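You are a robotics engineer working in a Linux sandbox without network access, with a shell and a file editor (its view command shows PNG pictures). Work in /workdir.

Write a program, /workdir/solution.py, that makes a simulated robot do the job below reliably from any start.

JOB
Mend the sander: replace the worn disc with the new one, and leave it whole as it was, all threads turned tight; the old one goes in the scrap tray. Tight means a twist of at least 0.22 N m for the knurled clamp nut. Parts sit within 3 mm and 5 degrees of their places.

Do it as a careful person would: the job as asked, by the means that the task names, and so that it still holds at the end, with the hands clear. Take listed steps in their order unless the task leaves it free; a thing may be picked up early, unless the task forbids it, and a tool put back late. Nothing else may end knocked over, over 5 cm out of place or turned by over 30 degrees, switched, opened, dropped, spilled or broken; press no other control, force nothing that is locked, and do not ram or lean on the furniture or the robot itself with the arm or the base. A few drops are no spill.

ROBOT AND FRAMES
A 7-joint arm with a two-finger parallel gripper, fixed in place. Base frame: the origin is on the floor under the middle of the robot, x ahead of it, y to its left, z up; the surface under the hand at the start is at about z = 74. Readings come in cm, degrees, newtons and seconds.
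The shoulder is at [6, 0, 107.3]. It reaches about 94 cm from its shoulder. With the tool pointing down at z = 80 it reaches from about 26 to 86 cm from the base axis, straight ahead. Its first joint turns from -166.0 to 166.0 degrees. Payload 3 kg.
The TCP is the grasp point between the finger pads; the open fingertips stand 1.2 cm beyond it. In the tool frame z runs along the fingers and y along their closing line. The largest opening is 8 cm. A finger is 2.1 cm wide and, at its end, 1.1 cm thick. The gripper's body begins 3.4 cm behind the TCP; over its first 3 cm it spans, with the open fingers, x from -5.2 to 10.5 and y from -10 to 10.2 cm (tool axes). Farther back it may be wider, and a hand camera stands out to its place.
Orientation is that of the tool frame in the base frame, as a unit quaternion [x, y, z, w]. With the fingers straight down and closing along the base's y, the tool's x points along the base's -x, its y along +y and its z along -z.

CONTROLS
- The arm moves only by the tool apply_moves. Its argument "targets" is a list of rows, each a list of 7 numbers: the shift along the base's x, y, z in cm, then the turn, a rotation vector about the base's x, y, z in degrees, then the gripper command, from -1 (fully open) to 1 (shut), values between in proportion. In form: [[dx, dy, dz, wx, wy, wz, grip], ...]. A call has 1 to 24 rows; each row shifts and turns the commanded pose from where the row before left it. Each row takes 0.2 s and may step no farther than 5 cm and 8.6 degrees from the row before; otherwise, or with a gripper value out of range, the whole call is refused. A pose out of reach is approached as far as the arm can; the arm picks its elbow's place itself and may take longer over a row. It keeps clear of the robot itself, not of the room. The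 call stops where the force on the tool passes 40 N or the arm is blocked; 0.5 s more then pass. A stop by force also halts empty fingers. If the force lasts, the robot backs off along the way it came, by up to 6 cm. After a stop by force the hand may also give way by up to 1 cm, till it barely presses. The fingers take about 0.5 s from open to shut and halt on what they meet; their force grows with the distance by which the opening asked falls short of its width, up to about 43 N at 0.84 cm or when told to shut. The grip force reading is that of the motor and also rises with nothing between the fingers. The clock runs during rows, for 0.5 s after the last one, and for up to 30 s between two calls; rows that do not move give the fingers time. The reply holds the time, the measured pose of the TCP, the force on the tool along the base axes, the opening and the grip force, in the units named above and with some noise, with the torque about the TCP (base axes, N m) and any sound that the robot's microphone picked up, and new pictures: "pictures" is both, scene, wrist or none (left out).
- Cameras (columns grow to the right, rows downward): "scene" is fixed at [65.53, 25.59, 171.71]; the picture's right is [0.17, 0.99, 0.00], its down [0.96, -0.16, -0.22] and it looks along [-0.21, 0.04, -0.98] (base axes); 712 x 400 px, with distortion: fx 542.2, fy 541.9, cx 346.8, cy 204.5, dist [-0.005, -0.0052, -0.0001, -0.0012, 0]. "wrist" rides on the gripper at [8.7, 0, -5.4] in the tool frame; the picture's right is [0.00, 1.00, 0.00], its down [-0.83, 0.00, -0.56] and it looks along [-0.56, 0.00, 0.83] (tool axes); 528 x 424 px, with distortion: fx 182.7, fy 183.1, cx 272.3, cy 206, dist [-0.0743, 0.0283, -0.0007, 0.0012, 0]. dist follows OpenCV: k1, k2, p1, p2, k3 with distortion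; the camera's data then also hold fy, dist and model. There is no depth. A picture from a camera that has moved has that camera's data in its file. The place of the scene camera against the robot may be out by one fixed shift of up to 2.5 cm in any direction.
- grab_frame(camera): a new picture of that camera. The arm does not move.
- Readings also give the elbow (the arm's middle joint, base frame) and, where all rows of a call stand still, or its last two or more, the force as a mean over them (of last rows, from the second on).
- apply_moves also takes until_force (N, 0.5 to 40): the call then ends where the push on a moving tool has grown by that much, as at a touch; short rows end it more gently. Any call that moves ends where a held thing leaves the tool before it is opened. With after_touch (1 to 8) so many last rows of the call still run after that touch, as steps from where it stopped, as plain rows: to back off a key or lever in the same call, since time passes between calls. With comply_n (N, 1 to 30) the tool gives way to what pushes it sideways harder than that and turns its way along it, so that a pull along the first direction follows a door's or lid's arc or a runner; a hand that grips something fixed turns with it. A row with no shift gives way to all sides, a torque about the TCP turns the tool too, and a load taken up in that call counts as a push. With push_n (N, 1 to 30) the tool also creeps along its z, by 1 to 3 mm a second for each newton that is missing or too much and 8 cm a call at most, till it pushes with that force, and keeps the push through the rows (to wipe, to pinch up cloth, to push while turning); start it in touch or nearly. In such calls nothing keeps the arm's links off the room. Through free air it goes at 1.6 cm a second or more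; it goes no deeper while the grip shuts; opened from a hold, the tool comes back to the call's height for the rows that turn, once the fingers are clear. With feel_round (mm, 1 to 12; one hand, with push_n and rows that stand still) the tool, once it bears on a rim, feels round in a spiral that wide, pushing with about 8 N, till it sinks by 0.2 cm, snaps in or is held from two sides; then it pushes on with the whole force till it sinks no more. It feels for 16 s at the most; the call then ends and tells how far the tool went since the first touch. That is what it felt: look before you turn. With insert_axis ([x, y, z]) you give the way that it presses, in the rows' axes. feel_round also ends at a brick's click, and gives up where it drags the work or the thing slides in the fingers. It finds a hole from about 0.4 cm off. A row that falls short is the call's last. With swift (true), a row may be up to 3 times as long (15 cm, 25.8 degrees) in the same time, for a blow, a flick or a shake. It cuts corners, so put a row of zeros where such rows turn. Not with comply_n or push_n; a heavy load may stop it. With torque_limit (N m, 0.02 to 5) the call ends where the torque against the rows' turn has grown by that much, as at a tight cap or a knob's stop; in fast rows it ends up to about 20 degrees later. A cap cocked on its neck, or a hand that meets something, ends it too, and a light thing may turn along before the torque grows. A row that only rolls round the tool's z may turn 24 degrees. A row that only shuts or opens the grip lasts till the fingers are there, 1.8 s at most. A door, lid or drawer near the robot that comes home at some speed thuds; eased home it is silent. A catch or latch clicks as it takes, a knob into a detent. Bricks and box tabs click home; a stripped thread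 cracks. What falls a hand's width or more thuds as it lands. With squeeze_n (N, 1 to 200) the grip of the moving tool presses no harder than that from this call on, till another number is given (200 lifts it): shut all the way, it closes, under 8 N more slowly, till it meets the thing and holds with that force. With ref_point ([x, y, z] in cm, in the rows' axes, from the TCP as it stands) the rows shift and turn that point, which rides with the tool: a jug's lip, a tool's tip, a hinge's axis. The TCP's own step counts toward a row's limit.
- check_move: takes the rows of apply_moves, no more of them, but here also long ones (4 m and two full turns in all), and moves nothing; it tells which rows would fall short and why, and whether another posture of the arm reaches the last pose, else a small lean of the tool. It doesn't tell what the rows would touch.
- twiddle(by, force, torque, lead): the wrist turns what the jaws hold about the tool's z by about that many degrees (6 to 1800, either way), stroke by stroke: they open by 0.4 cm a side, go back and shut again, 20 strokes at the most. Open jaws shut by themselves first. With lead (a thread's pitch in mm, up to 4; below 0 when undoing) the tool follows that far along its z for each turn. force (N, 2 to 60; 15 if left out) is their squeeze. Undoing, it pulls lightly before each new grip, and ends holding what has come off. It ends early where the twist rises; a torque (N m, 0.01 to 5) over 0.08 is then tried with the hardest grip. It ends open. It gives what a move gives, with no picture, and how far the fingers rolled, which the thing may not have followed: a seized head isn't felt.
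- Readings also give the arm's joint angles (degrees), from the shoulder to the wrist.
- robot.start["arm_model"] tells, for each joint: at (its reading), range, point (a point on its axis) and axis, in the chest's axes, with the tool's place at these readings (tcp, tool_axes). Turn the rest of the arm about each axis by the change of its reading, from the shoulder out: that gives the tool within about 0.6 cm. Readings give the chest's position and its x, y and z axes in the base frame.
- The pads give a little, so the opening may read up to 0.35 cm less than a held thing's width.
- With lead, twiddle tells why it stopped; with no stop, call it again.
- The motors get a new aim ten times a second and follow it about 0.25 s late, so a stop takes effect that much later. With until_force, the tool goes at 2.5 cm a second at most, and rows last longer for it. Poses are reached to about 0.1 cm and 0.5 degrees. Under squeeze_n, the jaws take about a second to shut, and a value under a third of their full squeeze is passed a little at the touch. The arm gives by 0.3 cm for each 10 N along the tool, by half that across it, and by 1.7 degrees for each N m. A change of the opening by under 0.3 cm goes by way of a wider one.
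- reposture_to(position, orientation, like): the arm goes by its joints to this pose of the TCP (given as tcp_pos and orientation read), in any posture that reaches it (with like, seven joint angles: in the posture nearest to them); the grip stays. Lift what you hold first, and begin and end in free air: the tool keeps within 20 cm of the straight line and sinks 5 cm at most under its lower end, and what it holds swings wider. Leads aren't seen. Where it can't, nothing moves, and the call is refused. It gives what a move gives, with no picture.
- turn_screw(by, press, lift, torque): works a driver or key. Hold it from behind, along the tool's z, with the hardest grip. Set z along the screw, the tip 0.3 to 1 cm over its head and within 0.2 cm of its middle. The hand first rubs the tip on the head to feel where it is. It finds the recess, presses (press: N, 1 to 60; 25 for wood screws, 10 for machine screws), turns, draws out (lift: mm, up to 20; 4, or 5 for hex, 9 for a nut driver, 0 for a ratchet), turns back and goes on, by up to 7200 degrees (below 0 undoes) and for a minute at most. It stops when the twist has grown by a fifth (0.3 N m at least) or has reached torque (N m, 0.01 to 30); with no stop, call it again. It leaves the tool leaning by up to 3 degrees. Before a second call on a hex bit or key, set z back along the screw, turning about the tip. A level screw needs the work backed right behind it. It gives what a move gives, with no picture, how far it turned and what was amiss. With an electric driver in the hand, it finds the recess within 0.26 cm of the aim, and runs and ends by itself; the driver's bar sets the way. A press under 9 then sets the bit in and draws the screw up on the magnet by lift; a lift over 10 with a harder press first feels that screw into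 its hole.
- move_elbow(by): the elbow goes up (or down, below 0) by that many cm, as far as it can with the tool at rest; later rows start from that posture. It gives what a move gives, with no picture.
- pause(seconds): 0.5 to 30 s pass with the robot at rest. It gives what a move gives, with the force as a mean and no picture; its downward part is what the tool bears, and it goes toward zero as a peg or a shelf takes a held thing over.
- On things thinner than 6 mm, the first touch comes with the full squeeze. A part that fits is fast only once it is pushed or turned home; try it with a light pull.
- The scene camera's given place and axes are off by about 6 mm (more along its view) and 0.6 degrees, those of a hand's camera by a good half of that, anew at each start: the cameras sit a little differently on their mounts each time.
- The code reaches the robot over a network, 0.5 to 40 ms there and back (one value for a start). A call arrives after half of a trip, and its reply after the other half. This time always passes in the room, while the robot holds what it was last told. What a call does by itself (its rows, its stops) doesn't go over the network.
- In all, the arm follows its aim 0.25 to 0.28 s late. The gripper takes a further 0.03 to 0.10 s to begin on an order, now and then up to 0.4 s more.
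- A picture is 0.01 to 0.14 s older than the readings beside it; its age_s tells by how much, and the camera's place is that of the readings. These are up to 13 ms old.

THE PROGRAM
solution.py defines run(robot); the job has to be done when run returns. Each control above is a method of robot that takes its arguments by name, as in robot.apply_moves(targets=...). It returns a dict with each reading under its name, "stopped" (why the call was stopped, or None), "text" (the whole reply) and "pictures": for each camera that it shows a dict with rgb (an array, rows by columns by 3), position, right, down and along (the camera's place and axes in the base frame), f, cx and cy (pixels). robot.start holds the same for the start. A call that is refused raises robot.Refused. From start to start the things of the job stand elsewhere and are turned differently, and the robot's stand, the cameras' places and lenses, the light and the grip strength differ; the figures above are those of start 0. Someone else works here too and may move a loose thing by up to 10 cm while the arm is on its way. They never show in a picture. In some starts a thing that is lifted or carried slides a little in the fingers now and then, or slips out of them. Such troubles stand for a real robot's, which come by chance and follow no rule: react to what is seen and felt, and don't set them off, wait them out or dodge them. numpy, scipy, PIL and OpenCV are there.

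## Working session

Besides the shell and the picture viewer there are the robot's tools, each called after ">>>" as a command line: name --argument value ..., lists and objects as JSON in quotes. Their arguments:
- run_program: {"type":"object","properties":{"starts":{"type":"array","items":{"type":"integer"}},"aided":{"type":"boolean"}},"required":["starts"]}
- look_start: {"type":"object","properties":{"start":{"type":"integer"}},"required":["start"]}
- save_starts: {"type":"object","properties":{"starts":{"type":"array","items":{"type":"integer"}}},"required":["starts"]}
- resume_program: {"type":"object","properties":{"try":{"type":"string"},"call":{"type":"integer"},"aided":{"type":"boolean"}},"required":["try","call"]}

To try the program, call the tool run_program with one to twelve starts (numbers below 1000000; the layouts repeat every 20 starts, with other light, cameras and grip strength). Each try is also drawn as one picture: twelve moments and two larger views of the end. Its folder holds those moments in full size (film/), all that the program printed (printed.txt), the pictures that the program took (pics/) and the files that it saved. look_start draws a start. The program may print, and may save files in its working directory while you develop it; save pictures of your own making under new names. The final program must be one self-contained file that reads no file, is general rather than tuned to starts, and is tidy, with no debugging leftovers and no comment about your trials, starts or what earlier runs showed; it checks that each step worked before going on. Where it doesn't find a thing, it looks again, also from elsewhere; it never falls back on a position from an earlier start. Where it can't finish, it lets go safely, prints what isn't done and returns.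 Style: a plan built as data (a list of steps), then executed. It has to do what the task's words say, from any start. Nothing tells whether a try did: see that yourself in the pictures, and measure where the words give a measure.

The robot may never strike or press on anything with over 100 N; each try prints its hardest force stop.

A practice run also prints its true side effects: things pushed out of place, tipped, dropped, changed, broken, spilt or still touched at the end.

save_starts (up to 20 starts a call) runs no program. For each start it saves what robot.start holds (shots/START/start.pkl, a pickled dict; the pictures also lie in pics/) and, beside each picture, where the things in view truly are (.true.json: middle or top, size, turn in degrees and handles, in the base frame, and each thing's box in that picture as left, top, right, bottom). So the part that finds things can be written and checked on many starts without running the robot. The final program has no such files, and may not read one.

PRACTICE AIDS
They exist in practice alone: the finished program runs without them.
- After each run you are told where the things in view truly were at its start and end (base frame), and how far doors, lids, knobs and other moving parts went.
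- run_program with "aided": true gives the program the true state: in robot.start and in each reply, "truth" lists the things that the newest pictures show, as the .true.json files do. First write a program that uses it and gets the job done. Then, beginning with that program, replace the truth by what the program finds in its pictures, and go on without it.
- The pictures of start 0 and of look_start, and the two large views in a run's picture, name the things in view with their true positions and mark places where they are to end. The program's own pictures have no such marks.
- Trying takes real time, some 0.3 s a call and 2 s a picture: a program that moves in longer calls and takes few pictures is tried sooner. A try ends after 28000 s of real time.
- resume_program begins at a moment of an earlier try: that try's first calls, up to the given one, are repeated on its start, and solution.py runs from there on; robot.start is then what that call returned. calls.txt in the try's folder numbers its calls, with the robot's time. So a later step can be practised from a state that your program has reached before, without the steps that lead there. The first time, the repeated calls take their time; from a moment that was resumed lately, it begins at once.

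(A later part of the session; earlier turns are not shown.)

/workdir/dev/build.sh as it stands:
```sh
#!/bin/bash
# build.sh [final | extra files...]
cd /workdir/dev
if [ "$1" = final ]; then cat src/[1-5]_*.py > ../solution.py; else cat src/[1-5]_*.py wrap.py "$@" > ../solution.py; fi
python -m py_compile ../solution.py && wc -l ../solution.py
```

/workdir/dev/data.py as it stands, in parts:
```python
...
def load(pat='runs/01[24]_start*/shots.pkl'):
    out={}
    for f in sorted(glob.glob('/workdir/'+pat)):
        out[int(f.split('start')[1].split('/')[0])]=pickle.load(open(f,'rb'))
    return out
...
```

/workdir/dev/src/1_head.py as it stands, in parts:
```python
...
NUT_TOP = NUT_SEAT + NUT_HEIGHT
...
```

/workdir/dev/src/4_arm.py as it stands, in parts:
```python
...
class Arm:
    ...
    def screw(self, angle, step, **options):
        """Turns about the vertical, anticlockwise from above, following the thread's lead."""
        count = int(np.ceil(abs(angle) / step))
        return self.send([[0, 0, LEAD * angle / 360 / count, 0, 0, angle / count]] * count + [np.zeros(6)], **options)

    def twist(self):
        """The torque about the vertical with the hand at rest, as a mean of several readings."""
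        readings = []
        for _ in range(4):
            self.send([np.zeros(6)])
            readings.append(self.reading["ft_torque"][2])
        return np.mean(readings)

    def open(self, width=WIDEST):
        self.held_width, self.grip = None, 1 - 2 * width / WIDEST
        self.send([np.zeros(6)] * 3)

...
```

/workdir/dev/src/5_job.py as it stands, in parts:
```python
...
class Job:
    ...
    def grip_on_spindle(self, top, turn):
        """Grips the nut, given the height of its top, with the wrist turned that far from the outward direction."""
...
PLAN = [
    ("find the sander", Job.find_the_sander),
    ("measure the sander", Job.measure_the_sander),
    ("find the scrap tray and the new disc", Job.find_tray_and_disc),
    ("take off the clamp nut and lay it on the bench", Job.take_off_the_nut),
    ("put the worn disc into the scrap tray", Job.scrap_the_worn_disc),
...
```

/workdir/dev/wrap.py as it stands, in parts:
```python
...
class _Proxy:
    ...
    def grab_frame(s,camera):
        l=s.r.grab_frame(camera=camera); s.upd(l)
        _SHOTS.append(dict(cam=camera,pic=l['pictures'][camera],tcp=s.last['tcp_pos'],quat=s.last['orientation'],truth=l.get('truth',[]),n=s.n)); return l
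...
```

View /workdir/runs/064_start133/film.png

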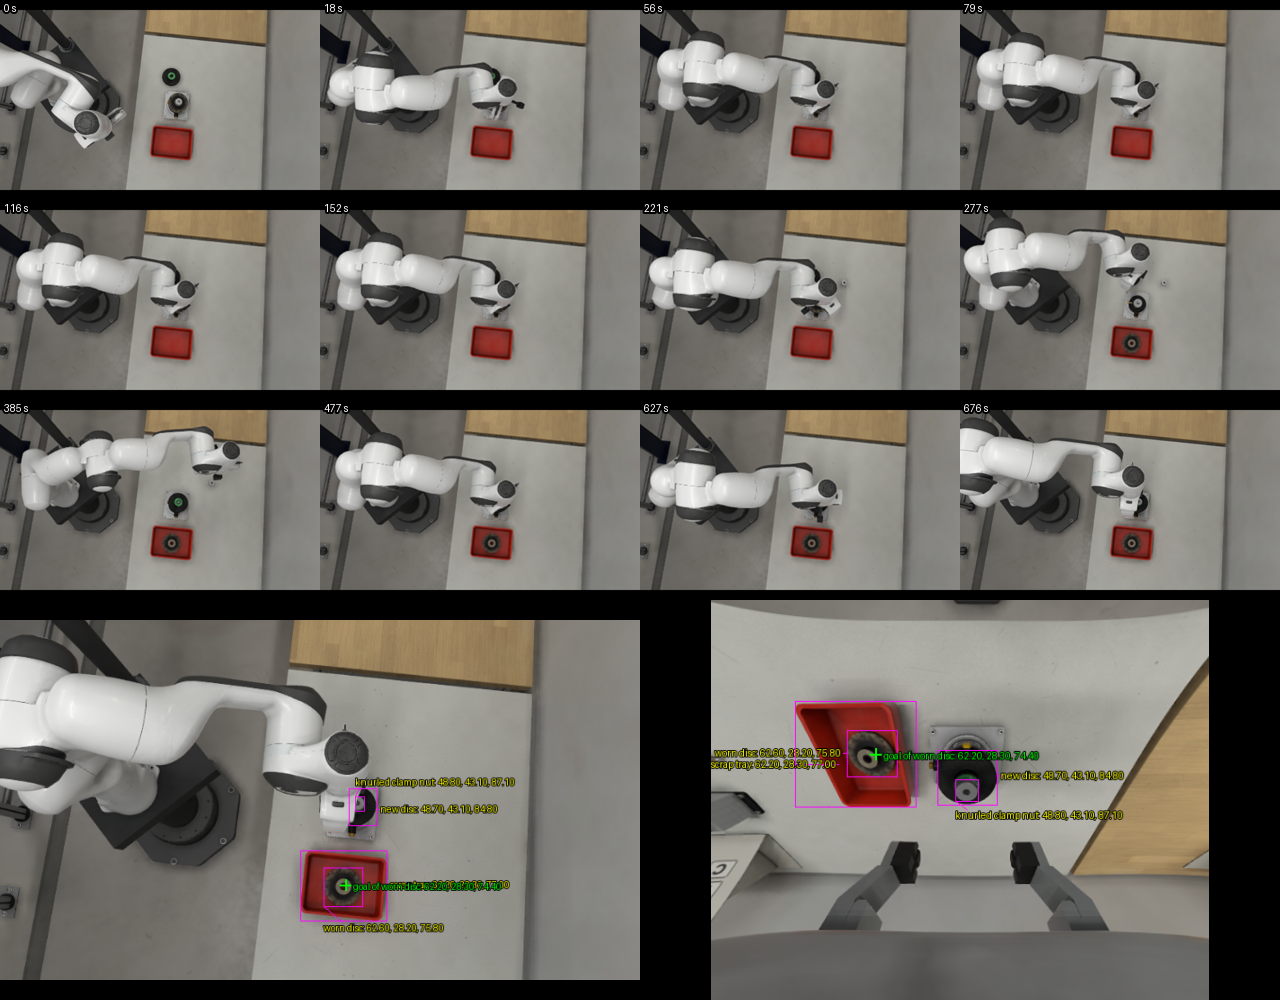

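>>> run_program --starts '[134,135,136,137,138,139,140,141,142,143,144,145]'

```text
start 134: the program ran to its end; ended at 623 s after 364 calls; force stops 0; side effects: none; picture: runs/065_start134/film.png
truly, at the start (base frame, cm): new disc middle [32.2, 50.6, 75.4], turned 83.0 degrees; knurled clamp nut middle [45.3, 39.6, 87.1], turned -45.0 degrees; worn disc middle [45.3, 39.6, 84.8], turned -45.0 degrees; scrap tray top [58.7, 24.7, 74.4], turned -45.0 degrees; scrap tray middle [58.7, 24.7, 77.0], turned -45.0 degrees
truly, at the end (base frame, cm): new disc middle [45.3, 39.6, 84.8], turned 86.0 degrees; knurled clamp nut middle [45.3, 39.6, 87.1], turned 159.0 degrees; worn disc middle [58.8, 24.7, 75.8], turned -90.0 degrees; scrap tray top [58.7, 24.7, 74.4], turned -45.0 degrees; scrap tray middle [58.7, 24.7, 77.0], turned -45.0 degrees
Done: the new disc is on, the nut is tight and the worn disc is in the scrap tray.

start 135: the program ran to its end; ended at 572 s after 290 calls; force stops 1, the hardest at 40 N; side effects: none; picture: runs/065_start135/film.png
truly, at the start (base frame, cm): new disc middle [37.5, -4.9, 75.4], turned 76.0 degrees; knurled clamp nut middle [50.0, -9.0, 87.1], turned -90.0 degrees; worn disc middle [50.0, -9.0, 84.8], turned -90.0 degrees; scrap tray top [49.0, -29.0, 74.4], turned -90.0 degrees; scrap tray middle [49.0, -29.0, 77.0], turned -90.0 degrees
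truly, at the end (base frame, cm): new disc middle [50.0, -9.0, 84.8], turned 76.0 degrees; knurled clamp nut middle [50.0, -9.0, 87.1], turned 109.0 degrees; worn disc middle [49.2, -29.4, 75.8], turned -125.0 degrees; scrap tray top [49.0, -29.0, 74.4], turned -90.0 degrees; scrap tray middle [49.0, -29.0, 77.0], turned -90.0 degrees
Done: the new disc is on, the nut is tight and the worn disc is in the scrap tray.

start 136: the program ran to its end; ended at 613 s after 350 calls; force stops 0; side effects: none; picture: runs/065_start136/film.png
truly, at the start (base frame, cm): new disc middle [53.8, 50.9, 75.4], turned -175.0 degrees; knurled clamp nut middle [52.3, 32.5, 87.1], turned -45.0 degrees; worn disc middle [52.3, 32.5, 84.8], turned -45.0 degrees; scrap tray top [65.8, 17.7, 74.4], turned -45.0 degrees; scrap tray middle [65.8, 17.7, 77.0], turned -45.0 degrees
truly, at the end (base frame, cm): new disc middle [52.4, 32.5, 84.8], turned -175.0 degrees; knurled clamp nut middle [52.3, 32.5, 87.1], turned -176.0 degrees; worn disc middle [66.2, 17.7, 75.8], turned -81.0 degrees; scrap tray top [65.8, 17.7, 74.4], turned -45.0 degrees; scrap tray middle [65.8, 17.7, 77.0], turned -45.0 degrees
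Done: the new disc is on, the nut is tight and the worn disc is in the scrap tray.

start 137: the program ran to its end; ended at 628 s after 340 calls; force stops 0; side effects: none; picture: runs/065_start137/film.png
truly, at the start (base frame, cm): new disc middle [21.3, 37.5, 75.4], turned 99.0 degrees; knurled clamp nut middle [38.2, 32.5, 87.1], turned -45.0 degrees; worn disc middle [38.2, 32.5, 84.8], turned -45.0 degrees; scrap tray top [51.6, 17.7, 74.4], turned -45.0 degrees; scrap tray middle [51.6, 17.7, 77.0], turned -45.0 degrees
truly, at the end (base frame, cm): new disc middle [38.2, 32.5, 84.8], turned 93.0 degrees; knurled clamp nut middle [38.2, 32.5, 87.1], turned 158.0 degrees; worn disc middle [51.7, 17.6, 75.8], turned -90.0 degrees; scrap tray top [51.6, 17.7, 74.4], turned -45.0 degrees; scrap tray middle [51.6, 17.7, 77.0], turned -45.0 degrees
While trying to fit the new disc: the new disc is not where it was.
Done: the new disc is on, the nut is tight and the worn disc is in the scrap tray.

start 138: the program ran to its end; ended at 690 s after 416 calls; force stops 0; side effects: none; picture: runs/065_start138/film.png
truly, at the start (base frame, cm): new disc middle [48.1, 60.1, 75.4], turned 55.0 degrees; knurled clamp nut middle [55.9, 43.1, 87.1], turned -45.0 degrees; worn disc middle [55.9, 43.1, 84.8], turned -45.0 degrees; scrap tray top [69.3, 28.3, 74.4], turned -45.0 degrees
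truly, at the end (base frame, cm): new disc middle [55.8, 43.2, 84.8], turned 54.0 degrees; knurled clamp nut middle [55.9, 43.1, 87.1], turned 149.0 degrees; worn disc middle [69.4, 27.9, 75.8], turned -88.0 degrees; scrap tray top [69.3, 28.3, 74.4], turned -45.0 degrees; scrap tray middle [69.3, 28.3, 77.0], turned -45.0 degrees
Done: the new disc is on, the nut is tight and the worn disc is in the scrap tray.

start 139: the program ran to its end; ended at 597 s after 316 calls; force stops 0; side effects: none; picture: runs/065_start139/film.png
truly, at the start (base frame, cm): new disc middle [32.9, 49.0, 75.4], turned -51.0 degrees; knurled clamp nut middle [48.8, 43.1, 87.1], turned -45.0 degrees; worn disc middle [48.8, 43.1, 84.8], turned -45.0 degrees; scrap tray top [62.2, 28.3, 74.4], turned -45.0 degrees
truly, at the end (base frame, cm): new disc middle [48.8, 43.1, 84.8], turned -51.0 degrees; knurled clamp nut middle [48.8, 43.1, 87.1], turned 158.0 degrees; worn disc middle [62.7, 28.3, 75.8], turned -91.0 degrees; scrap tray top [62.2, 28.3, 74.4], turned -45.0 degrees; scrap tray middle [62.2, 28.3, 77.0], turned -45.0 degrees
Done: the new disc is on, the nut is tight and the worn disc is in the scrap tray.

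start 140: the program ran to its end; ended at 657 s after 372 calls; force stops 0; side effects: none; picture: runs/065_start140/film.png
truly, at the start (base frame, cm): new disc middle [48.6, 47.2, 75.4], turned -78.0 degrees; knurled clamp nut middle [55.9, 36.1, 87.1], turned -45.0 degrees; worn disc middle [55.9, 36.1, 84.8], turned -45.0 degrees; scrap tray top [69.3, 21.2, 74.4], turned -45.0 degrees
truly, at the end (base frame, cm): new disc middle [55.9, 36.1, 84.8], turned -79.0 degrees; knurled clamp nut middle [55.9, 36.1, 87.1], turned 16.0 degrees; worn disc middle [69.5, 20.8, 75.8], turned -82.0 degrees; scrap tray top [69.3, 21.2, 74.4], turned -45.0 degrees; scrap tray middle [69.3, 21.2, 77.0], turned -45.0 degrees
While trying to screw the clamp nut on: the clamp nut is not where it was.
Done: the new disc is on, the nut is tight and the worn disc is in the scrap tray.

start 141: the program ran to its end; ended at 612 s after 306 calls; force stops 0; side effects: none; picture: runs/065_start141/film.png
truly, at the start (base frame, cm): new disc middle [52.7, 65.9, 75.4], turned 55.0 degrees; knurled clamp nut middle [52.3, 46.7, 87.1], turned -45.0 degrees; worn disc middle [52.3, 46.7, 84.8], turned -45.0 degrees; scrap tray top [65.8, 31.8, 74.4], turned -45.0 degrees
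truly, at the end (base frame, cm): new disc middle [52.4, 46.7, 84.8], turned 55.0 degrees; knurled clamp nut middle [52.3, 46.7, 87.1], turned 76.0 degrees; worn disc middle [66.0, 31.7, 75.8], turned -90.0 degrees; scrap tray top [65.8, 31.8, 74.4], turned -45.0 degrees; scrap tray middle [65.8, 31.8, 77.0], turned -45.0 degrees
Done: the new disc is on, the nut is tight and the worn disc is in the scrap tray.

start 142: the program ran to its end; ended at 709 s after 450 calls; force stops 0; side effects: none; picture: runs/065_start142/film.png
truly, at the start (base frame, cm): new disc middle [34.0, 50.3, 75.4], turned -169.0 degrees; knurled clamp nut middle [48.8, 43.1, 87.1], turned -45.0 degrees; worn disc middle [48.8, 43.1, 84.8], turned -45.0 degrees; scrap tray top [62.2, 28.3, 74.4], turned -45.0 degrees
truly, at the end (base frame, cm): new disc middle [48.8, 43.2, 84.8], turned -169.0 degrees; knurled clamp nut middle [48.8, 43.1, 87.1], turned 155.0 degrees; worn disc middle [62.3, 28.4, 75.8], turned -90.0 degrees; scrap tray top [62.2, 28.3, 74.4], turned -45.0 degrees; scrap tray middle [62.2, 28.3, 77.0], turned -45.0 degrees
Done: the new disc is on, the nut is tight and the worn disc is in the scrap tray.

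start 143: the program ran to its end; ended at 815 s after 429 calls; force stops 0; side effects: none; picture: runs/065_start143/film.png
truly, at the start (base frame, cm): new disc middle [38.6, 40.4, 75.4], turned 37.0 degrees; knurled clamp nut middle [48.8, 29.0, 87.1], turned -45.0 degrees; worn disc middle [48.8, 29.0, 84.8], turned -45.0 degrees; scrap tray top [62.2, 14.2, 74.4], turned -45.0 degrees
truly, at the end (base frame, cm): new disc middle [48.8, 29.0, 84.8], turned 37.0 degrees; knurled clamp nut middle [48.8, 29.0, 87.1], turned 156.0 degrees; worn disc middle [62.5, 14.1, 75.8], turned -79.0 degrees; scrap tray top [62.2, 14.2, 74.4], turned -45.0 degrees; scrap tray middle [62.2, 14.2, 77.0], turned -45.0 degrees
While trying to screw the clamp nut on: it slipped out of the fingers.
Done: the new disc is on, the nut is tight and the worn disc is in the scrap tray.

start 144: the program ran to its end; ended at 672 s after 360 calls; force stops 0; side effects: none; picture: runs/065_start144/film.png
truly, at the start (base frame, cm): new disc middle [19.0, 46.7, 75.4], turned -130.0 degrees; knurled clamp nut middle [38.2, 39.6, 87.1], turned -45.0 degrees; worn disc middle [38.2, 39.6, 84.8], turned -45.0 degrees; scrap tray top [51.6, 24.7, 74.4], turned -45.0 degrees; scrap tray middle [51.6, 24.7, 77.0], turned -45.0 degrees
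truly, at the end (base frame, cm): new disc middle [38.2, 39.6, 84.8], turned -136.0 degrees; knurled clamp nut middle [38.2, 39.6, 87.1], turned 101.0 degrees; worn disc middle [52.0, 24.8, 75.8], turned -97.0 degrees; scrap tray top [51.6, 24.7, 74.4], turned -45.0 degrees; scrap tray middle [51.6, 24.7, 77.0], turned -45.0 degrees
While trying to fit the new disc: the new disc is not where it was.
While trying to fit the new disc: it slipped out of the fingers.
Done: the new disc is on, the nut is tight and the worn disc is in the scrap tray.

start 145: the program ran to its end; ended at 655 s after 360 calls; force stops 0; side effects: none; picture: runs/065_start145/film.png
truly, at the start (base frame, cm): new disc middle [41.2, 59.4, 75.4], turned -133.0 degrees; knurled clamp nut middle [52.3, 39.6, 87.1], turned -45.0 degrees; worn disc middle [52.3, 39.6, 84.8], turned -45.0 degrees; scrap tray top [65.8, 24.8, 74.4], turned -45.0 degrees; scrap tray middle [65.8, 24.8, 77.0], turned -45.0 degrees
truly, at the end (base frame, cm): new disc middle [52.4, 39.6, 84.8], turned -129.0 degrees; knurled clamp nut middle [52.3, 39.6, 87.1], turned 60.0 degrees; worn disc middle [66.6, 24.9, 75.8], turned -85.0 degrees; scrap tray top [66.1, 24.4, 74.4], turned -45.0 degrees; scrap tray middle [66.1, 24.4, 77.0], turned -45.0 degrees
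While trying to put the worn disc into the scrap tray: it slipped out of the fingers.
Done: the new disc is on, the nut is tight and the worn disc is in the scrap tray.
```

```bash
cd /workdir; ls runs/065_start135; head -5 runs/065_start135/calls.txt; grep -v "apply_moves$\|grab_frame$" runs/065_start135/calls.txt | head; wc -l runs/065_start135/calls.txt; awk '{printf "%s:%s%s ", $1,$2,($4=="grab_frame"?"G":"")}' runs/065_start135/calls.txt
```

```text
calls.txt
film
film.png
pics
printed.txt
solution.py
1 0.0 s grab_frame
2 3.0 s apply_moves
3 3.0 s grab_frame
4 6.1 s apply_moves
5 6.2 s grab_frame
290 runs/065_start135/calls.txt
1:0.0G 2:3.0 3:3.0G 4:6.1 5:6.2G 6:9.3 7:9.3G 8:12.5 9:12.5G 10:15.7 11:15.7G 12:16.9 13:18.0 14:22.7 15:23.7 16:25.5 17:29.4 18:30.9 19:32.3 20:33.6 21:36.7 22:38.1 23:39.4 24:42.0 25:42.9 26:43.9 27:44.8 28:49.8 29:50.7 30:52.1 31:53.0 32:54.5 33:55.7 34:57.4 35:60.0 36:61.0 37:62.4 38:67.7 39:69.0 40:71.6 41:72.8 42:74.3 43:79.6 44:81.0 45:83.5 46:84.7 47:86.0 48:91.3 49:92.7 50:95.2 51:96.4 52:97.7 53:103.0 54:104.4 55:106.9 56:108.1 57:109.4 58:114.8 59:116.1 60:118.7 61:119.8 62:121.1 63:126.5 64:127.8 65:130.3 66:131.4 67:132.7 68:138.1 69:139.4 70:141.9 71:143.0 72:144.3 73:149.7 74:151.0 75:153.6 76:154.7 77:156.0 78:161.4 79:163.2 80:165.8 81:166.8 82:168.1 83:173.4 84:175.2 85:177.7 86:178.9 87:180.2 88:185.6 89:186.9 90:189.5 91:191.2 92:195.8 93:196.8 94:199.5 95:200.8 96:206.2 97:207.1 98:208.4 99:210.8 100:212.7 101:216.5 102:216.5G 103:217.5 104:217.5G 105:218.4 106:221.2 107:222.3 108:223.4 109:224.6 110:225.9 111:228.2 112:229.4 113:232.3 114:233.3 115:238.6 116:243.3 117:244.7 118:247.0 119:248.7 120:252.7 121:252.7G 122:254.7 123:254.7G 124:256.6 125:256.6G 126:258.6 127:258.6G 128:260.6 129:260.6G 130:262.6 131:262.6G 132:264.5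 133:264.6G 134:273.5 135:273.5G 136:275.1 137:275.1G 138:276.1 139:278.8 140:279.9 141:281.1 142:282.4 143:284.8 144:286.1 145:288.4 146:289.6 147:294.9 148:296.8 149:298.1 150:300.4 151:301.6 152:301.6G 153:306.6 154:306.6G 155:308.1 156:308.2G 157:309.2 158:311.9 159:313.0 160:314.2 161:315.3 162:316.5 163:317.8 164:320.1 165:321.5 166:324.2 167:325.1 168:326.3 169:329.9 170:333.7 171:334.9 172:336.2 173:338.4 174:339.3 175:340.2 176:341.7 177:345.3 178:346.2 179:347.6 180:352.9 181:354.2 182:355.6 183:361.7 184:363.8 185:369.1 186:370.5 187:376.6 188:378.7 189:384.0 190:385.4 191:391.4 192:393.6 193:398.9 194:400.2 195:406.3 196:408.4 197:413.8 198:415.1 199:420.4 200:421.8 201:427.1 202:428.5 203:434.6 204:436.7 205:442.0 206:443.4 207:449.4 208:451.6 209:456.9 210:458.2 211:463.6 212:464.9 213:470.2 214:471.4 215:472.7 216:478.1 217:479.4 218:484.7 219:486.1 220:492.2 221:494.3 222:499.6 223:500.9 224:502.9 225:504.2 226:506.5 227:507.5 228:508.4 229:509.9 230:514.9 231:515.9 232:516.6 233:517.3 234:518.1 235:518.8 236:520.3 237:522.9 238:524.4 239:525.7 240:526.7 241:527.6 242:528.6 243:529.5 244:530.4 245:531.4 246:532.3 247:533.2 248:534.2 249:535.1 250:536.0 251:536.8 252:537.5 253:538.2 254:539.0 255:539.9 256:540.9 257:541.6 258:542.3 259:543.0 260:543.8 261:544.7 262:545.5 263:546.2 264:546.9 265:547.7 266:548.6 267:549.3 268:550.1 269:550.8 270:551.5 271:552.5 272:553.2 273:553.9 274:554.7 275:555.4 276:556.4 277:557.1 278:557.8 279:558.6 280:559.3 281:560.2 282:561.0 283:561.7 284:562.4 285:563.2 286:564.5 287:566.8 288:567.8 289:571.9 290:571.9G 
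```

View /workdir/runs/065_start135/film.png

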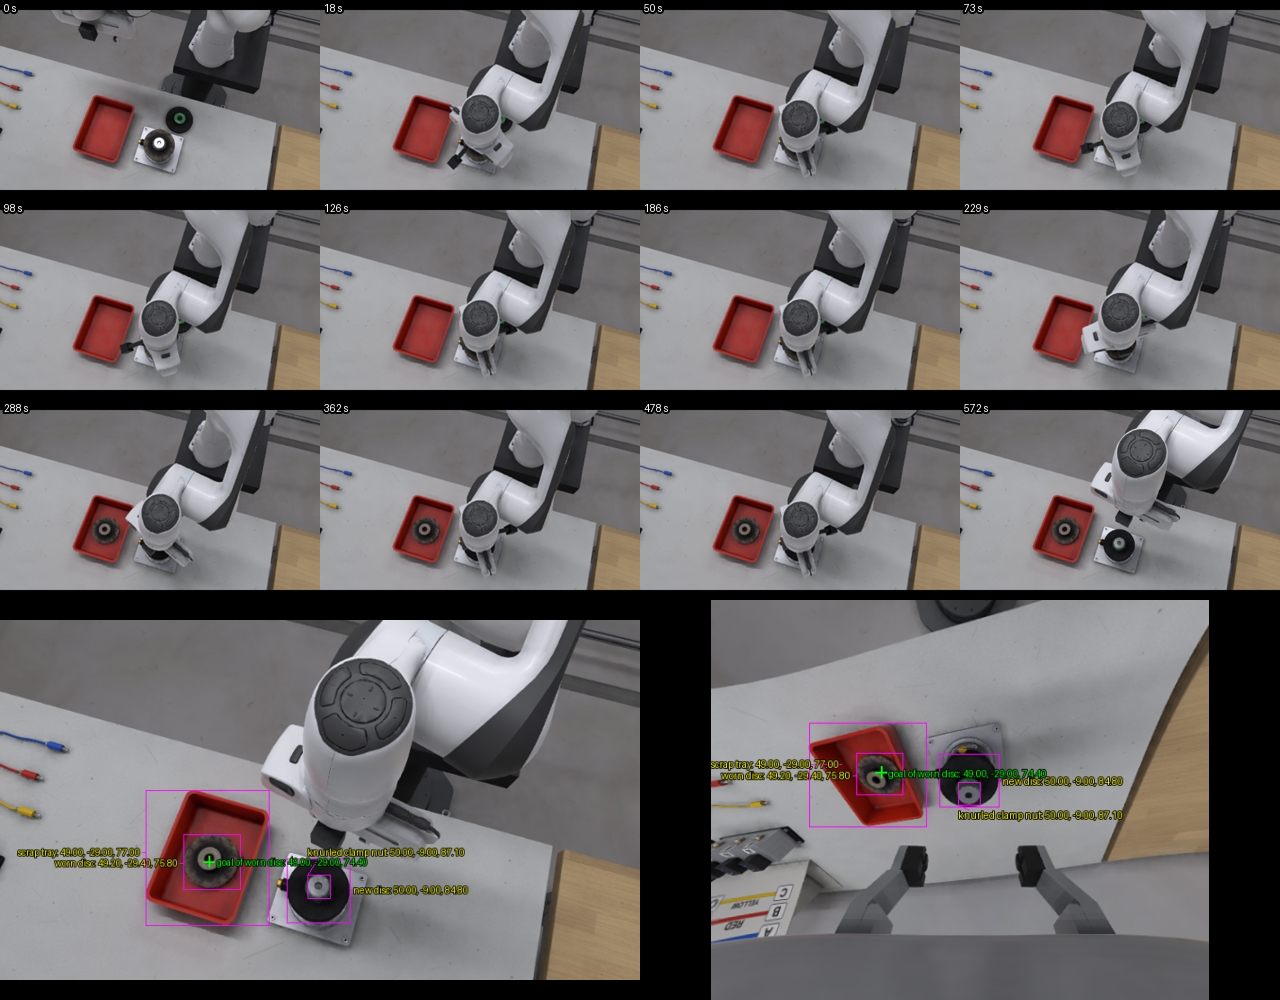

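```bash
cd /workdir; dev/build.sh
```

```text
1490 ../solution.py
```

>>> run_program --starts '[135,110]' --aided true

```text
start 135: the program ran to its end; ended at 591 s after 310 calls; force stops 1, the hardest at 40 N; side effects: none; picture: runs/066_start135/film.png
truly, at the start (base frame, cm): new disc middle [37.5, -4.9, 75.4], turned 76.0 degrees; knurled clamp nut middle [50.0, -9.0, 87.1], turned -90.0 degrees; worn disc middle [50.0, -9.0, 84.8], turned -90.0 degrees; scrap tray top [49.0, -29.0, 74.4], turned -90.0 degrees; scrap tray middle [49.0, -29.0, 77.0], turned -90.0 degrees
truly, at the end (base frame, cm): new disc middle [50.0, -9.0, 84.8], turned 78.0 degrees; knurled clamp nut middle [50.0, -9.0, 87.1], turned 105.0 degrees; worn disc middle [49.0, -29.3, 75.8], turned -128.0 degrees; scrap tray top [49.0, -29.0, 74.4], turned -90.0 degrees; scrap tray middle [49.0, -29.0, 77.0], turned -90.0 degrees
Done: the new disc is on, the nut is tight and the worn disc is in the scrap tray.

start 110: the program ran to its end; ended at 608 s after 334 calls; force stops 0; side effects: none; picture: runs/066_start110/film.png
truly, at the start (base frame, cm): new disc middle [35.7, 60.5, 75.4], turned 157.0 degrees; knurled clamp nut middle [45.3, 46.7, 87.1], turned -45.0 degrees; worn disc middle [45.3, 46.7, 84.8], turned -45.0 degrees; scrap tray top [58.7, 31.8, 74.4], turned -45.0 degrees
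truly, at the end (base frame, cm): new disc middle [45.2, 46.7, 84.8], turned 157.0 degrees; knurled clamp nut middle [45.3, 46.7, 87.1], turned -152.0 degrees; worn disc middle [58.7, 31.8, 75.8], turned -95.0 degrees; scrap tray top [58.7, 31.8, 74.4], turned -45.0 degrees; scrap tray middle [58.7, 31.8, 77.0], turned -45.0 degrees
Done: the new disc is on, the nut is tight and the worn disc is in the scrap tray.
```

```bash
cd /workdir; cut -c1-260 runs/066_start135/log.txt; grep twist runs/066_start110/log.txt
```

```text
== find the sander #0
max joints [ 35.9  28.6  23.7 149.7  13.1  57.5  10.5]
== measure the sander #3
touch_nut #11 t 16 -> 88.01
  #14 t 23.0 [49.9, -8.95, 89.21] w 0.01 F [0.2, -0.8, 1.3] T 0.0 stopped in row 22: the force on the tool changed b []
#19 t 31.6 [50.01, -8.97, 87.77] w 3.34 F [2.0, 0.1, 0.1] T 0.07 stopped in row 1: the force on the tool passed its limit at 40 N (the readings are from after the stop); the commanded pose is now the measured one []
max joints [ 56.8   8.9  42.3 151.3   8.6  38.1 186.3]
== find the scrap tray and the new disc #24
fit_tray 1 [49.98 -8.99  0.  ] -> (array([ 49.12, -29.35,  74.  ]), np.float64(89.3))
max joints None
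sander Fixture(centre=array([49.98, -8.99,  0.  ]), heading=np.float64(270.0)) tray Fixture(centre=array([ 49.12, -29.35,  74.  ]), heading=np.float64(89.26849856924684)) mount [-0.26 -0.09 -0.1   0.13 -0.21  0.14] datum 0.009999999999990905 TRUE [50.0, -9.0, 
== take off the clamp nut and lay it on the bench #24
pick_up clamp nut #24 t 40
  unscrew #24 t 40
    touch_nut #24 t 40 -> 87.99
      #29 t 50.1 [50.12, -9.05, 89.2] w 0.0 F [0.0, 0.4, -0.1] T 0.03 stopped in row 22: the force on the tool changed b []
    #36 t 60.3 [49.98, -8.97, 87.84] w 3.32 F [0.0, 0.2, -0.1] T 0.01 stopped in row 3: the force on the tool changed by []
    #42 t 73.2 [49.98, -9.0, 87.89] w 3.33 F [-0.5, -0.1, -0.2] T 0.03 stopped in row 3: the force on the tool changed by []
    #47 t 85.4 [50.03, -9.07, 87.99] w 3.32 F [1.1, -3.6, 0.3] T 0.0 stopped in row 4: the force on the tool changed by []
    #52 t 97.0 [50.04, -9.02, 88.01] w 3.3 F [0.7, 0.1, 0.0] T 0.02 stopped in row 3: the force on the tool changed by []
    #57 t 108.6 [50.04, -9.03, 88.09] w 3.31 F [0.9, -2.9, 0.7] T -0.01 stopped in row 3: the force on the tool changed by []
    #62 t 120.4 [50.01, -9.01, 88.15] w 3.31 F [0.1, -0.4, 0.5] T 0.03 stopped in row 4: the force on the tool changed by []
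    #67 t 132.0 [50.02, -9.06, 88.29] w 3.33 F [0.4, 0.4, -0.1] T 0.04 stopped in row 3: the force on the tool changed by []
    #72 t 143.8 [50.05, -9.07, 88.4] w 3.32 F [1.4, -2.7, 0.4] T 0.04 stopped in row 3: the force on the tool changed by []
    #78 t 156.6 [50.0, -8.98, 88.36] w 3.31 F [0.0, -0.2, -2.2] T 0.05 stopped in row 3: the force on the tool changed by []
    #83 t 168.4 [49.97, -8.97, 88.35] w 3.3 F [0.0, -0.3, -0.1] T 0.04 stopped in row 3: the force on the tool changed by []
    #89 t 181.7 [50.04, -9.03, 88.49] w 3.31 F [0.8, -4.7, -0.9] T -0.03 stopped in row 3: the force on the tool changed by []
    take_load clamp nut Pose([49.97 -8.91 87.59] tilt 0 az 0) #94 t 194 w 3.29 f 42 TRUE [49.9, -8.8, 88.6] tilt 0
free_spot #94 t 194 -> ([65.95  1.   74.  ],125.96)
lay_down [65.95  1.   74.  ] 125.96 #94 t 194
  carry_to [65.95  1.   74.  ] (125.96,0.00,0.00) #94 t 194
  #100 t 210.7 [66.03, 0.97, 75.44] w 3.29 F [0.0, 0.7, 0.3] T -0.02 stopped in row 3: the force on the tool changed by []
max joints [ 40.4  39.3  28.2 147.6   5.6  45.8 135.6]
== put the worn disc into the scrap tray #103
pick_up worn disc #103 t 216
  best_grasp worn disc #103 t 216 -> ([49.98 -8.99 86.15],(33.45,0.00,0),7.00,4.40,0.00)
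  confirm . . #105 t 220 -> Pose([49.77 -8.97 83.4 ] tilt 0 az 0) centre [49.77 -8.97 84.8 ] TRUE [50.0, -9.0, 84.8] tilt 0
  confirm . . #107 t 221 -> Pose([49.82 -9.07 83.4 ] tilt 0 az 0) centre [49.82 -9.07 84.8 ] TRUE [50.0, -9.0, 84.8] tilt 0
  take_load worn disc Pose([49.98 -8.99 83.4 ] tilt 0 az 0) #115 t 232 w 4.30 f 42 TRUE [50.0, -9.0, 84.8] tilt 0
lay_down [ 49.12 -29.35  74.  ] -0.73 #115 t 232
  carry_to [ 49.12 -29.35  74.  ] (-0.73,0.00,0.00) #115 t 232
locate worn disc #124 t 255
  search . . [ 48.99 -29.32  74.98] 18 #138 t 271 -> (0.65,Pose([ 48.93 -29.23  74.21] tilt 3 az 44)) centre [ 48.99 -29.17  75.61] TRUE [49.0, -29.3, 75.8] tilt 0
  fit_tray 7 [ 49.12 -29.35  74.  ] -> (array([ 49.04, -28.97,  74.  ]), np.float64(89.7))
max joints [ 23.   28.4  30.6 147.7  13.1  46.9 182.7]
== fit the new disc #138
pick_up new disc #138 t 271
  best_grasp new disc #138 t 271 -> ([37.48 -4.99 76.75],(-24.00,0.00,0),7.00,4.40,0.00)
  confirm . . #140 t 280 -> Pose([37.51 -4.89 74.  ] tilt 0 az 0) centre [37.51 -4.89 75.4 ] TRUE [37.5, -4.9, 75.4] tilt 0
  confirm . . #142 t 282 -> Pose([37.56 -4.89 74.  ] tilt 0 az 0) centre [37.56 -4.89 75.4 ] TRUE [37.5, -4.9, 75.4] tilt 0
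  take_load new disc Pose([37.52 -4.96 74.  ] tilt 0 az 0) #147 t 289 w 4.24 f 42 TRUE [37.5, -5.0, 75.4] tilt 0
carry_to [49.98 -8.99  0.  ] (-24.24,0.00,0.00) #147 t 289
#152 t 301.8 [49.99, -8.97, 87.19] w 4.24 F [-0.7, -0.8, -0.9] T 0.02 stopped in row 24: the force on the tool changed b []
#153 t 310.4 [50.01, -9.01, 86.17] w 4.19 F [-0.1, -0.8, 0.1] T 0.0 stopped in row 6: it sank and bears again, or is held from two sides; the commanded pose is now the measured one []
confirm . . #157 t 315 -> Pose([49.88 -8.94 83.4 ] tilt 0 az 0) centre [49.88 -8.94 84.8 ] TRUE [50.0, -9.0, 84.8] tilt 0
max joints [ 22.3  27.3  12.6 170.7   9.7  37.2  22.3]
== screw the clamp nut on #157
pick_up clamp nut #157 t 315
  best_grasp clamp nut #157 t 315 -> ([66.03  0.97 75.6 ],(45.92,0.00,0),5.60,3.30,45.00)
  confirm . . #159 t 320 -> Pose([65.95  1.07 74.  ] tilt 0 az 0) centre [65.95  1.07 74.9 ] TRUE [66.0, 1.1, 74.9] tilt 0
  confirm . . #161 t 322 -> Pose([65.85  0.97 74.  ] tilt 0 az 0) centre [65.85  0.97 74.9 ] TRUE [66.0, 1.1, 74.9] tilt 0
  take_load clamp nut Pose([65.89  1.04 74.  ] tilt 0 az 0) #168 t 331 w 3.27 f 42 TRUE [65.9, 1.1, 74.9] tilt 0
start_thread #168 t 331
  carry_to [49.98 -8.99  0.  ] (123.45,0.00,0.00) #168 t 331
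  #177 t 347.3 [49.96, -8.92, 88.7] w 3.22 F [-0.2, 0.4, 0.7] T -0.02 stopped in row 19: the force on the tool changed b []
  #179 t 352.3 [50.05, -9.06, 88.59] w 3.25 F [4.1, -1.7, 0.4] T 0.0 stopped in row 4: the force on the tool changed by []
touch_nut #179 t 352 -> 88.75
  #185 t 362.4 [49.98, -8.89, 89.96] w 0.0 F [-0.7, -0.5, 1.1] T 0.01 stopped in row 14: the force on the tool changed b []
#233 t 513.1 [50.01, -8.99, 87.63] w 3.26 F [0.9, 0.0, 0.6] T 0.04 stopped in row 8: the torque grew by the amount asked; the commanded pose is now the measured one []
touch_nut #233 t 513 -> 87.99
  #239 t 525.1 [50.08, -8.99, 89.2] w 0.0 F [-0.5, -0.2, -0.2] T 0.04 stopped in row 22: the force on the tool changed b []
max joints [ 39.1  39.7  27.7 147.6  15.5  46.6 135.7]
== tighten the clamp nut #240
twist #240 t 526 -> 0.00
twist #261 t 548 -> 0.04
twist #266 t 552 -> 0.07
twist #271 t 556 -> 0.22
twist #276 t 560 -> 0.24
twist #281 t 563 -> 0.21
twist #286 t 567 -> 0.23
twist #291 t 571 -> 0.27
twist #296 t 575 -> 0.29
twist #301 t 579 -> 0.35
max joints [ 10.8   4.1   2.7 147.6   0.4  33.8 160. ]
== take the hand away and look the sander over #306
max joints [ 23.8  26.8  11.9 150.1   6.2  56.2 128.1]
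twist #240 t 523 -> 0.02
twist #256 t 540 -> 0.21
twist #261 t 544 -> 0.22
twist #266 t 548 -> 0.28
twist #271 t 552 -> 0.31
twist #276 t 556 -> 0.25
twist #281 t 560 -> 0.28
twist #286 t 564 -> 0.27
twist #291 t 568 -> 0.28
twist #298 t 573 -> 0.08
twist #315 t 589 -> 0.15
twist #320 t 592 -> 0.28
twist #325 t 596 -> 0.35
```

```bash
cd /workdir; cat > dev/x22.py <<'EOF'

def _ang():
    _S['px'].grab_frame('wrist'); t=_T['knur']; return t.get('turn',t.get('yaw',t))
def _proof(job):
    arm=job.arm; a0=_ang(); idle=arm.twist(); job.grip_on_spindle(NUT_TOP,160); out=[]
    for k in range(22):
        arm.screw(-0.5,0.5); t=arm.twist()-idle; out.append('%.2f/%s'%(t,_ang()))
        if t>0.36: break
    print('grip %.0f N; nut at'%arm.reading['grasp_force'],a0,'then twist/angle:',' '.join(out)); arm.open(job.nut.opening)
PLAN.insert(8,('proof',_proof))
EOF
dev/build.sh x22.py; python - <<'EOF'
import pickle
d=pickle.load(open('/workdir/runs/066_start110/rec.pkl','rb')); print([t for t in d['shots'][-1]['truth'] if 'knur' in t['name']])
EOF
```

```text
1500 ../solution.py
[{'name': 'knurled clamp nut', 'centre': [45.3, 46.7, 87.1], 'size': [3.4, 3.4, 1.8], 'yaw': -152.0, 'tilt': 0, 'foot_top_z': [86.2, 88.0]}]
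```

>>> run_program --starts '[110,124,129,135,138,141]' --aided true

```text
start 110: the program ran to its end; ended at 793 s after 550 calls; force stops 0; side effects: none; picture: runs/067_start110/film.png
truly, at the start (base frame, cm): new disc middle [35.7, 60.5, 75.4], turned 157.0 degrees; knurled clamp nut middle [45.3, 46.7, 87.1], turned -45.0 degrees; worn disc middle [45.3, 46.7, 84.8], turned -45.0 degrees; scrap tray top [58.7, 31.8, 74.4], turned -45.0 degrees
truly, at the end (base frame, cm): new disc middle [45.3, 46.7, 84.8], turned 157.0 degrees; knurled clamp nut middle [45.3, 46.7, 87.1], turned 164.0 degrees; worn disc middle [59.0, 31.7, 75.8], turned -95.0 degrees; scrap tray top [58.7, 31.8, 74.4], turned -45.0 degrees; scrap tray middle [58.7, 31.8, 77.0], turned -45.0 degrees
grip 35 N; nut at 164.0 then twist/angle: 0.08/164.0 0.08/164.0 0.18/164.0 0.25/164.0 0.21/164.0 0.38/164.0
Done: the new disc is on, the nut is tight and the worn disc is in the scrap tray.

start 124: the program ran to its end; ended at 671 s after 425 calls; force stops 0; side effects: none; picture: runs/067_start124/film.png
truly, at the start (base frame, cm): new disc middle [19.0, 46.7, 75.4], turned -130.0 degrees; knurled clamp nut middle [38.2, 39.6, 87.1], turned -45.0 degrees; worn disc middle [38.2, 39.6, 84.8], turned -45.0 degrees; scrap tray top [51.6, 24.7, 74.4], turned -45.0 degrees; scrap tray middle [51.6, 24.7, 77.0], turned -45.0 degrees
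truly, at the end (base frame, cm): new disc middle [38.2, 39.6, 84.8], turned -128.0 degrees; knurled clamp nut middle [38.2, 39.6, 87.1], turned 85.0 degrees; worn disc middle [51.8, 24.6, 75.8], turned -97.0 degrees; scrap tray top [51.6, 24.7, 74.4], turned -45.0 degrees; scrap tray middle [51.6, 24.7, 77.0], turned -45.0 degrees
grip 44 N; nut at 86.0 then twist/angle: 0.14/86.0 0.21/86.0 0.10/85.0 0.02/85.0 0.09/85.0 0.17/85.0 0.15/85.0 0.12/85.0 0.11/85.0 0.05/85.0 0.16/85.0 0.09/85.0 0.15/85.0 0.03/85.0 -0.09/85.0 -0.02/85.0 0.03/85.0 -0.08/85.0 -0.03/85.0 -0.03/85.0 -0.03/85.0 -0.06/85.0
Done: the new disc is on, the nut is tight and the worn disc is in the scrap tray.

start 129: the program ran to its end; ended at 853 s after 633 calls; force stops 0; side effects: none; picture: runs/067_start129/film.png
truly, at the start (base frame, cm): new disc middle [38.8, 53.9, 75.4], turned 169.0 degrees; knurled clamp nut middle [45.3, 39.6, 87.1], turned -45.0 degrees; worn disc middle [45.3, 39.6, 84.8], turned -45.0 degrees; scrap tray top [58.7, 24.7, 74.4], turned -45.0 degrees; scrap tray middle [58.7, 24.7, 77.0], turned -45.0 degrees
truly, at the end (base frame, cm): new disc middle [45.3, 39.5, 84.8], turned 164.0 degrees; knurled clamp nut middle [45.3, 39.6, 87.1], turned 83.0 degrees; worn disc middle [58.7, 24.6, 75.8], turned -91.0 degrees; scrap tray top [58.7, 24.7, 74.4], turned -45.0 degrees; scrap tray middle [58.7, 24.7, 77.0], turned -45.0 degrees
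While trying to fit the new disc: the fingers met something above the new disc.
grip 29 N; nut at 83.0 then twist/angle: 0.14/83.0 0.14/83.0 0.12/83.0 0.10/83.0 0.07/83.0 0.08/83.0 0.05/83.0 0.07/83.0 0.10/83.0 0.08/83.0 0.05/83.0 0.08/83.0 -0.00/83.0 -0.02/83.0 -0.06/83.0 -0.10/83.0 -0.14/83.0 0.01/83.0 0.00/83.0 -0.12/83.0 0.02/83.0 -0.01/83.0
Done: the new disc is on, the nut is tight and the worn disc is in the scrap tray.

start 135: the program ran to its end; ended at 734 s after 475 calls; force stops 0; side effects: none; picture: runs/067_start135/film.png
truly, at the start (base frame, cm): new disc middle [37.5, -4.9, 75.4], turned 76.0 degrees; knurled clamp nut middle [50.0, -9.0, 87.1], turned -90.0 degrees; worn disc middle [50.0, -9.0, 84.8], turned -90.0 degrees; scrap tray top [49.0, -29.0, 74.4], turned -90.0 degrees; scrap tray middle [49.0, -29.0, 77.0], turned -90.0 degrees
truly, at the end (base frame, cm): new disc middle [50.0, -9.0, 84.8], turned 84.0 degrees; knurled clamp nut middle [50.0, -9.0, 87.1], turned -29.0 degrees; worn disc middle [49.1, -29.3, 75.8], turned -124.0 degrees; scrap tray top [49.0, -29.0, 74.4], turned -90.0 degrees; scrap tray middle [49.0, -29.0, 77.0], turned -90.0 degrees
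While trying to fit the new disc: it slipped out of the fingers.
grip 42 N; nut at -31.0 then twist/angle: 0.05/-31.0 0.01/-31.0 0.07/-31.0 0.01/-31.0 0.10/-31.0 -0.13/-31.0 -0.06/-31.0 0.08/-31.0 0.08/-31.0 0.05/-31.0 -0.10/-31.0 -0.07/-31.0 0.00/-31.0 -0.07/-30.0 -0.07/-30.0 -0.10/-30.0 -0.09/-30.0 -0.24/-30.0 -0.11/-29.0 -0.24/-29.0 -0.19/-29.0 0.00/-29.0
Done: the new disc is on, the nut is tight and the worn disc is in the scrap tray.

start 138: the program ran to its end; ended at 1005 s after 776 calls; force stops 0; side effects: none; picture: runs/067_start138/film.png
truly, at the start (base frame, cm): new disc middle [48.1, 60.1, 75.4], turned 55.0 degrees; knurled clamp nut middle [55.9, 43.1, 87.1], turned -45.0 degrees; worn disc middle [55.9, 43.1, 84.8], turned -45.0 degrees; scrap tray top [69.3, 28.3, 74.4], turned -45.0 degrees
truly, at the end (base frame, cm): new disc middle [55.9, 43.1, 84.8], turned 58.0 degrees; knurled clamp nut middle [55.9, 43.1, 87.1], turned 147.0 degrees; worn disc middle [69.4, 28.0, 75.8], turned -88.0 degrees; scrap tray top [69.3, 28.3, 74.4], turned -45.0 degrees; scrap tray middle [69.3, 28.3, 77.0], turned -45.0 degrees
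While trying to fit the new disc: the fingers did not close on it squarely.
grip 29 N; nut at 146.0 then twist/angle: 0.03/146.0 -0.04/146.0 -0.02/146.0 -0.05/146.0 -0.02/146.0 -0.12/146.0 -0.01/146.0 -0.13/146.0 -0.10/146.0 -0.11/146.0 -0.21/146.0 -0.12/147.0 -0.23/147.0 -0.10/147.0 -0.05/147.0 -0.08/147.0 -0.04/147.0 0.08/147.0 0.06/147.0 0.12/147.0 0.30/147.0 0.03/147.0
Done: the new disc is on, the nut is tight and the worn disc is in the scrap tray.

start 141: the program ran to its end; ended at 688 s after 435 calls; force stops 0; side effects: none; picture: runs/067_start141/film.png
truly, at the start (base frame, cm): new disc middle [52.7, 65.9, 75.4], turned 55.0 degrees; knurled clamp nut middle [52.3, 46.7, 87.1], turned -45.0 degrees; worn disc middle [52.3, 46.7, 84.8], turned -45.0 degrees; scrap tray top [65.8, 31.8, 74.4], turned -45.0 degrees
truly, at the end (base frame, cm): new disc middle [52.3, 46.6, 84.8], turned 50.0 degrees; knurled clamp nut middle [52.3, 46.7, 87.1], turned 154.0 degrees; worn disc middle [66.3, 31.5, 75.8], turned -90.0 degrees; scrap tray top [65.8, 31.8, 74.4], turned -45.0 degrees; scrap tray middle [65.8, 31.8, 77.0], turned -45.0 degrees
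grip 40 N; nut at 159.0 then twist/angle: -0.03/159.0 -0.01/159.0 0.02/159.0 0.14/158.0 0.14/158.0 0.18/158.0 0.19/158.0 0.23/158.0 0.26/158.0 0.25/157.0 0.22/157.0 0.34/157.0 0.27/156.0 0.29/156.0 0.35/156.0 0.34/155.0 0.28/155.0 0.29/155.0 0.33/154.0 0.36/154.0
Done: the new disc is on, the nut is tight and the worn disc is in the scrap tray.
```

```bash
cd /workdir; grep -l "ft_torque\|twist" dev/e*.py dev/x*.py dev/lib.py; for f in $(grep -l "ft_torque\|twist" dev/e*.py dev/x*.py); do echo "== $f"; grep -n "ft_torque\|twist" $f | cut -c1-220; done; grep -il "torq\|twist" runs/*/printed.txt | head -30
```

```text
dev/e7.py
dev/e8.py
dev/x10.py
dev/x13.py
dev/x14.py
dev/x15.py
dev/x22.py
dev/x4.py
dev/lib.py
== dev/e7.py
7:        for i in range(k): a.last=robot.pause(seconds=.5); v.append(a.last['ft_torque'][2])
== dev/e8.py
4:    def S(tag): print(tag,a.last['clock'],round(a.yaw,1),a.last['ft_torque'][2],things(a.last).get('knur'),(a.last['stopped'] or '')[:60], [l for l in a.last['text'].split('\n') if 'sound' in l or 'rolled' in l or 'str
== dev/x10.py
6:_tw=Arm.twist
7:def _twist(s):
8:    r=_tw(s); _S['px'].grab_frame('wrist'); _log('angle hand %.1f nut %s twist %.2f'%(s.attitude.yaw,_T['knur']['yaw'],r)); return r
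9:Arm.twist=_twist
13:        arm.screw(1.0,1.0); arm.twist()
== dev/x13.py
6:    job.touch_nut(); idle=arm.twist()
10:        arm.screw(1.0,1.0); raw=arm.reading['ft_torque'][2]-idle; t=arm.twist()-idle
== dev/x14.py
7:    job.touch_nut(); idle=arm.twist()
11:        arm.screw(1.0,1.0); raw=arm.reading['ft_torque'][2]-idle; t=arm.twist()-idle
== dev/x15.py
7:    job.touch_nut(); idle=arm.twist()
11:        arm.screw(-1.5,1.5); raw=arm.reading['ft_torque'][2]-idle; rs=[]
13:            arm.send([np.zeros(6)]); rs.append(arm.reading['ft_torque'][2]-idle)
== dev/x22.py
5:    arm=job.arm; a0=_ang(); idle=arm.twist(); job.grip_on_spindle(NUT_TOP,160); out=[]
7:        arm.screw(-0.5,0.5); t=arm.twist()-idle; out.append('%.2f/%s'%(t,_ang()))
9:    print('grip %.0f N; nut at'%arm.reading['grasp_force'],a0,'then twist/angle:',' '.join(out)); arm.open(job.nut.opening)
== dev/x4.py
9:    print('gripped',arm.reading['ft_torque'],arm.reading['grasp_force'],arm.reading['grip_width'],tr())
12:        arm.screw(sign*1.5,1.5); T=[arm.reading['ft_torque'][2]]; Y=[arm.attitude.yaw]
14:          for k in range(3): arm.send([np.zeros(6)]); T.append(arm.reading['ft_torque'][2]); Y.append(arm.attitude.yaw)
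runs/002_start0/printed.txt
runs/003_start0/printed.txt
runs/007_start0/printed.txt
runs/008_start0/printed.txt
runs/009_start0/printed.txt
runs/010_start0/printed.txt
runs/011_start0/printed.txt
runs/012_start1/printed.txt
runs/012_start2/printed.txt
runs/012_start3/printed.txt
runs/012_start4/printed.txt
runs/013_start0/printed.txt
runs/014_start14/printed.txt
runs/014_start15/printed.txt
runs/014_start7/printed.txt
runs/014_start9/printed.txt
runs/031_start51/printed.txt
runs/036_start42/printed.txt
runs/045_start71/printed.txt
runs/046_start71/printed.txt
runs/047_start71/printed.txt
runs/048_start71/printed.txt
runs/067_start110/printed.txt
runs/067_start124/printed.txt
runs/067_start129/printed.txt
runs/067_start135/printed.txt
runs/067_start138/printed.txt
runs/067_start141/printed.txt
```

```bash
cd /workdir; for s in 110 124 129 135 138 141; do echo $s; sed -n '/== tighten/,/== proof/p' runs/067_start$s/log.txt | grep "twist\|==" | awk '{printf "%s:%s ", $2, $NF} END{print ""}'; done
```

```text
110
tighten:#238 #238:0.01 #261:0.22 #266:0.22 #271:0.20 #276:0.22 #281:0.29 #286:0.20 #291:0.24 #297:0.18 #303:0.06 #320:0.24 #325:0.25 #330:0.30 #335:0.30 #340:0.24 #345:0.20 #350:0.24 #369:0.11 #374:0.26 #379:0.22 #384:0.27 #389:0.22 #394:0.17 #399:0.16 #404:0.13 #409:0.16 #426:0.06 #431:0.28 #436:0.25 #441:0.27 #446:0.27 #451:0.26 #456:0.34 #461:0.29 #466:0.12 #471:0.04 #486:0.10 #491:0.21 #496:0.30 proof:#501 
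124
tighten:#227 #227:-0.02 #243:0.10 #250:0.22 #255:0.15 #260:0.22 #265:0.25 #270:0.27 #275:0.32 proof:#280 
129
tighten:#269 #269:0.00 #282:0.10 #287:0.13 #292:0.13 #297:0.23 #302:0.27 #307:0.25 #312:0.27 #317:0.26 #322:0.26 #327:0.16 #332:0.17 #337:0.11 #342:0.12 #360:0.10 #365:0.28 #370:0.22 #375:0.24 #380:0.23 #385:0.18 #390:0.17 #395:0.19 #400:0.15 #405:0.14 #410:0.07 #426:0.28 #431:0.22 #436:0.33 #441:0.20 #446:0.16 #451:0.27 #457:0.19 #462:0.15 #467:0.03 #483:0.30 proof:#488 
135
tighten:#286 #286:-0.00 #300:0.16 #305:0.18 #310:0.25 #315:0.25 #320:0.31 #325:0.32 proof:#330 
138
tighten:#304 #304:-0.00 #331:0.11 #336:0.18 #342:0.23 #347:0.26 #352:0.24 #357:0.25 #362:0.20 #368:0.18 #373:0.12 #379:0.15 #395:0.17 #400:0.20 #405:0.22 #410:0.24 #415:0.24 #421:0.23 #426:0.16 #432:0.13 #449:0.23 #454:0.26 #459:0.25 #464:0.23 #469:0.16 #474:0.14 #480:0.14 #485:0.10 #491:0.09 #506:0.25 #511:0.31 #516:0.14 #522:0.17 #528:0.16 #533:0.14 #538:0.11 #543:0.05 #548:0.09 #562:0.16 #567:0.19 #572:0.22 #577:0.20 #582:0.22 #587:0.14 #592:0.20 #599:0.14 #604:0.13 #619:0.21 #624:0.34 proof:#629 
141
tighten:#250 #250:-0.02 #277:0.14 #282:0.22 #287:0.22 #292:0.30 #297:0.30 proof:#302 
```

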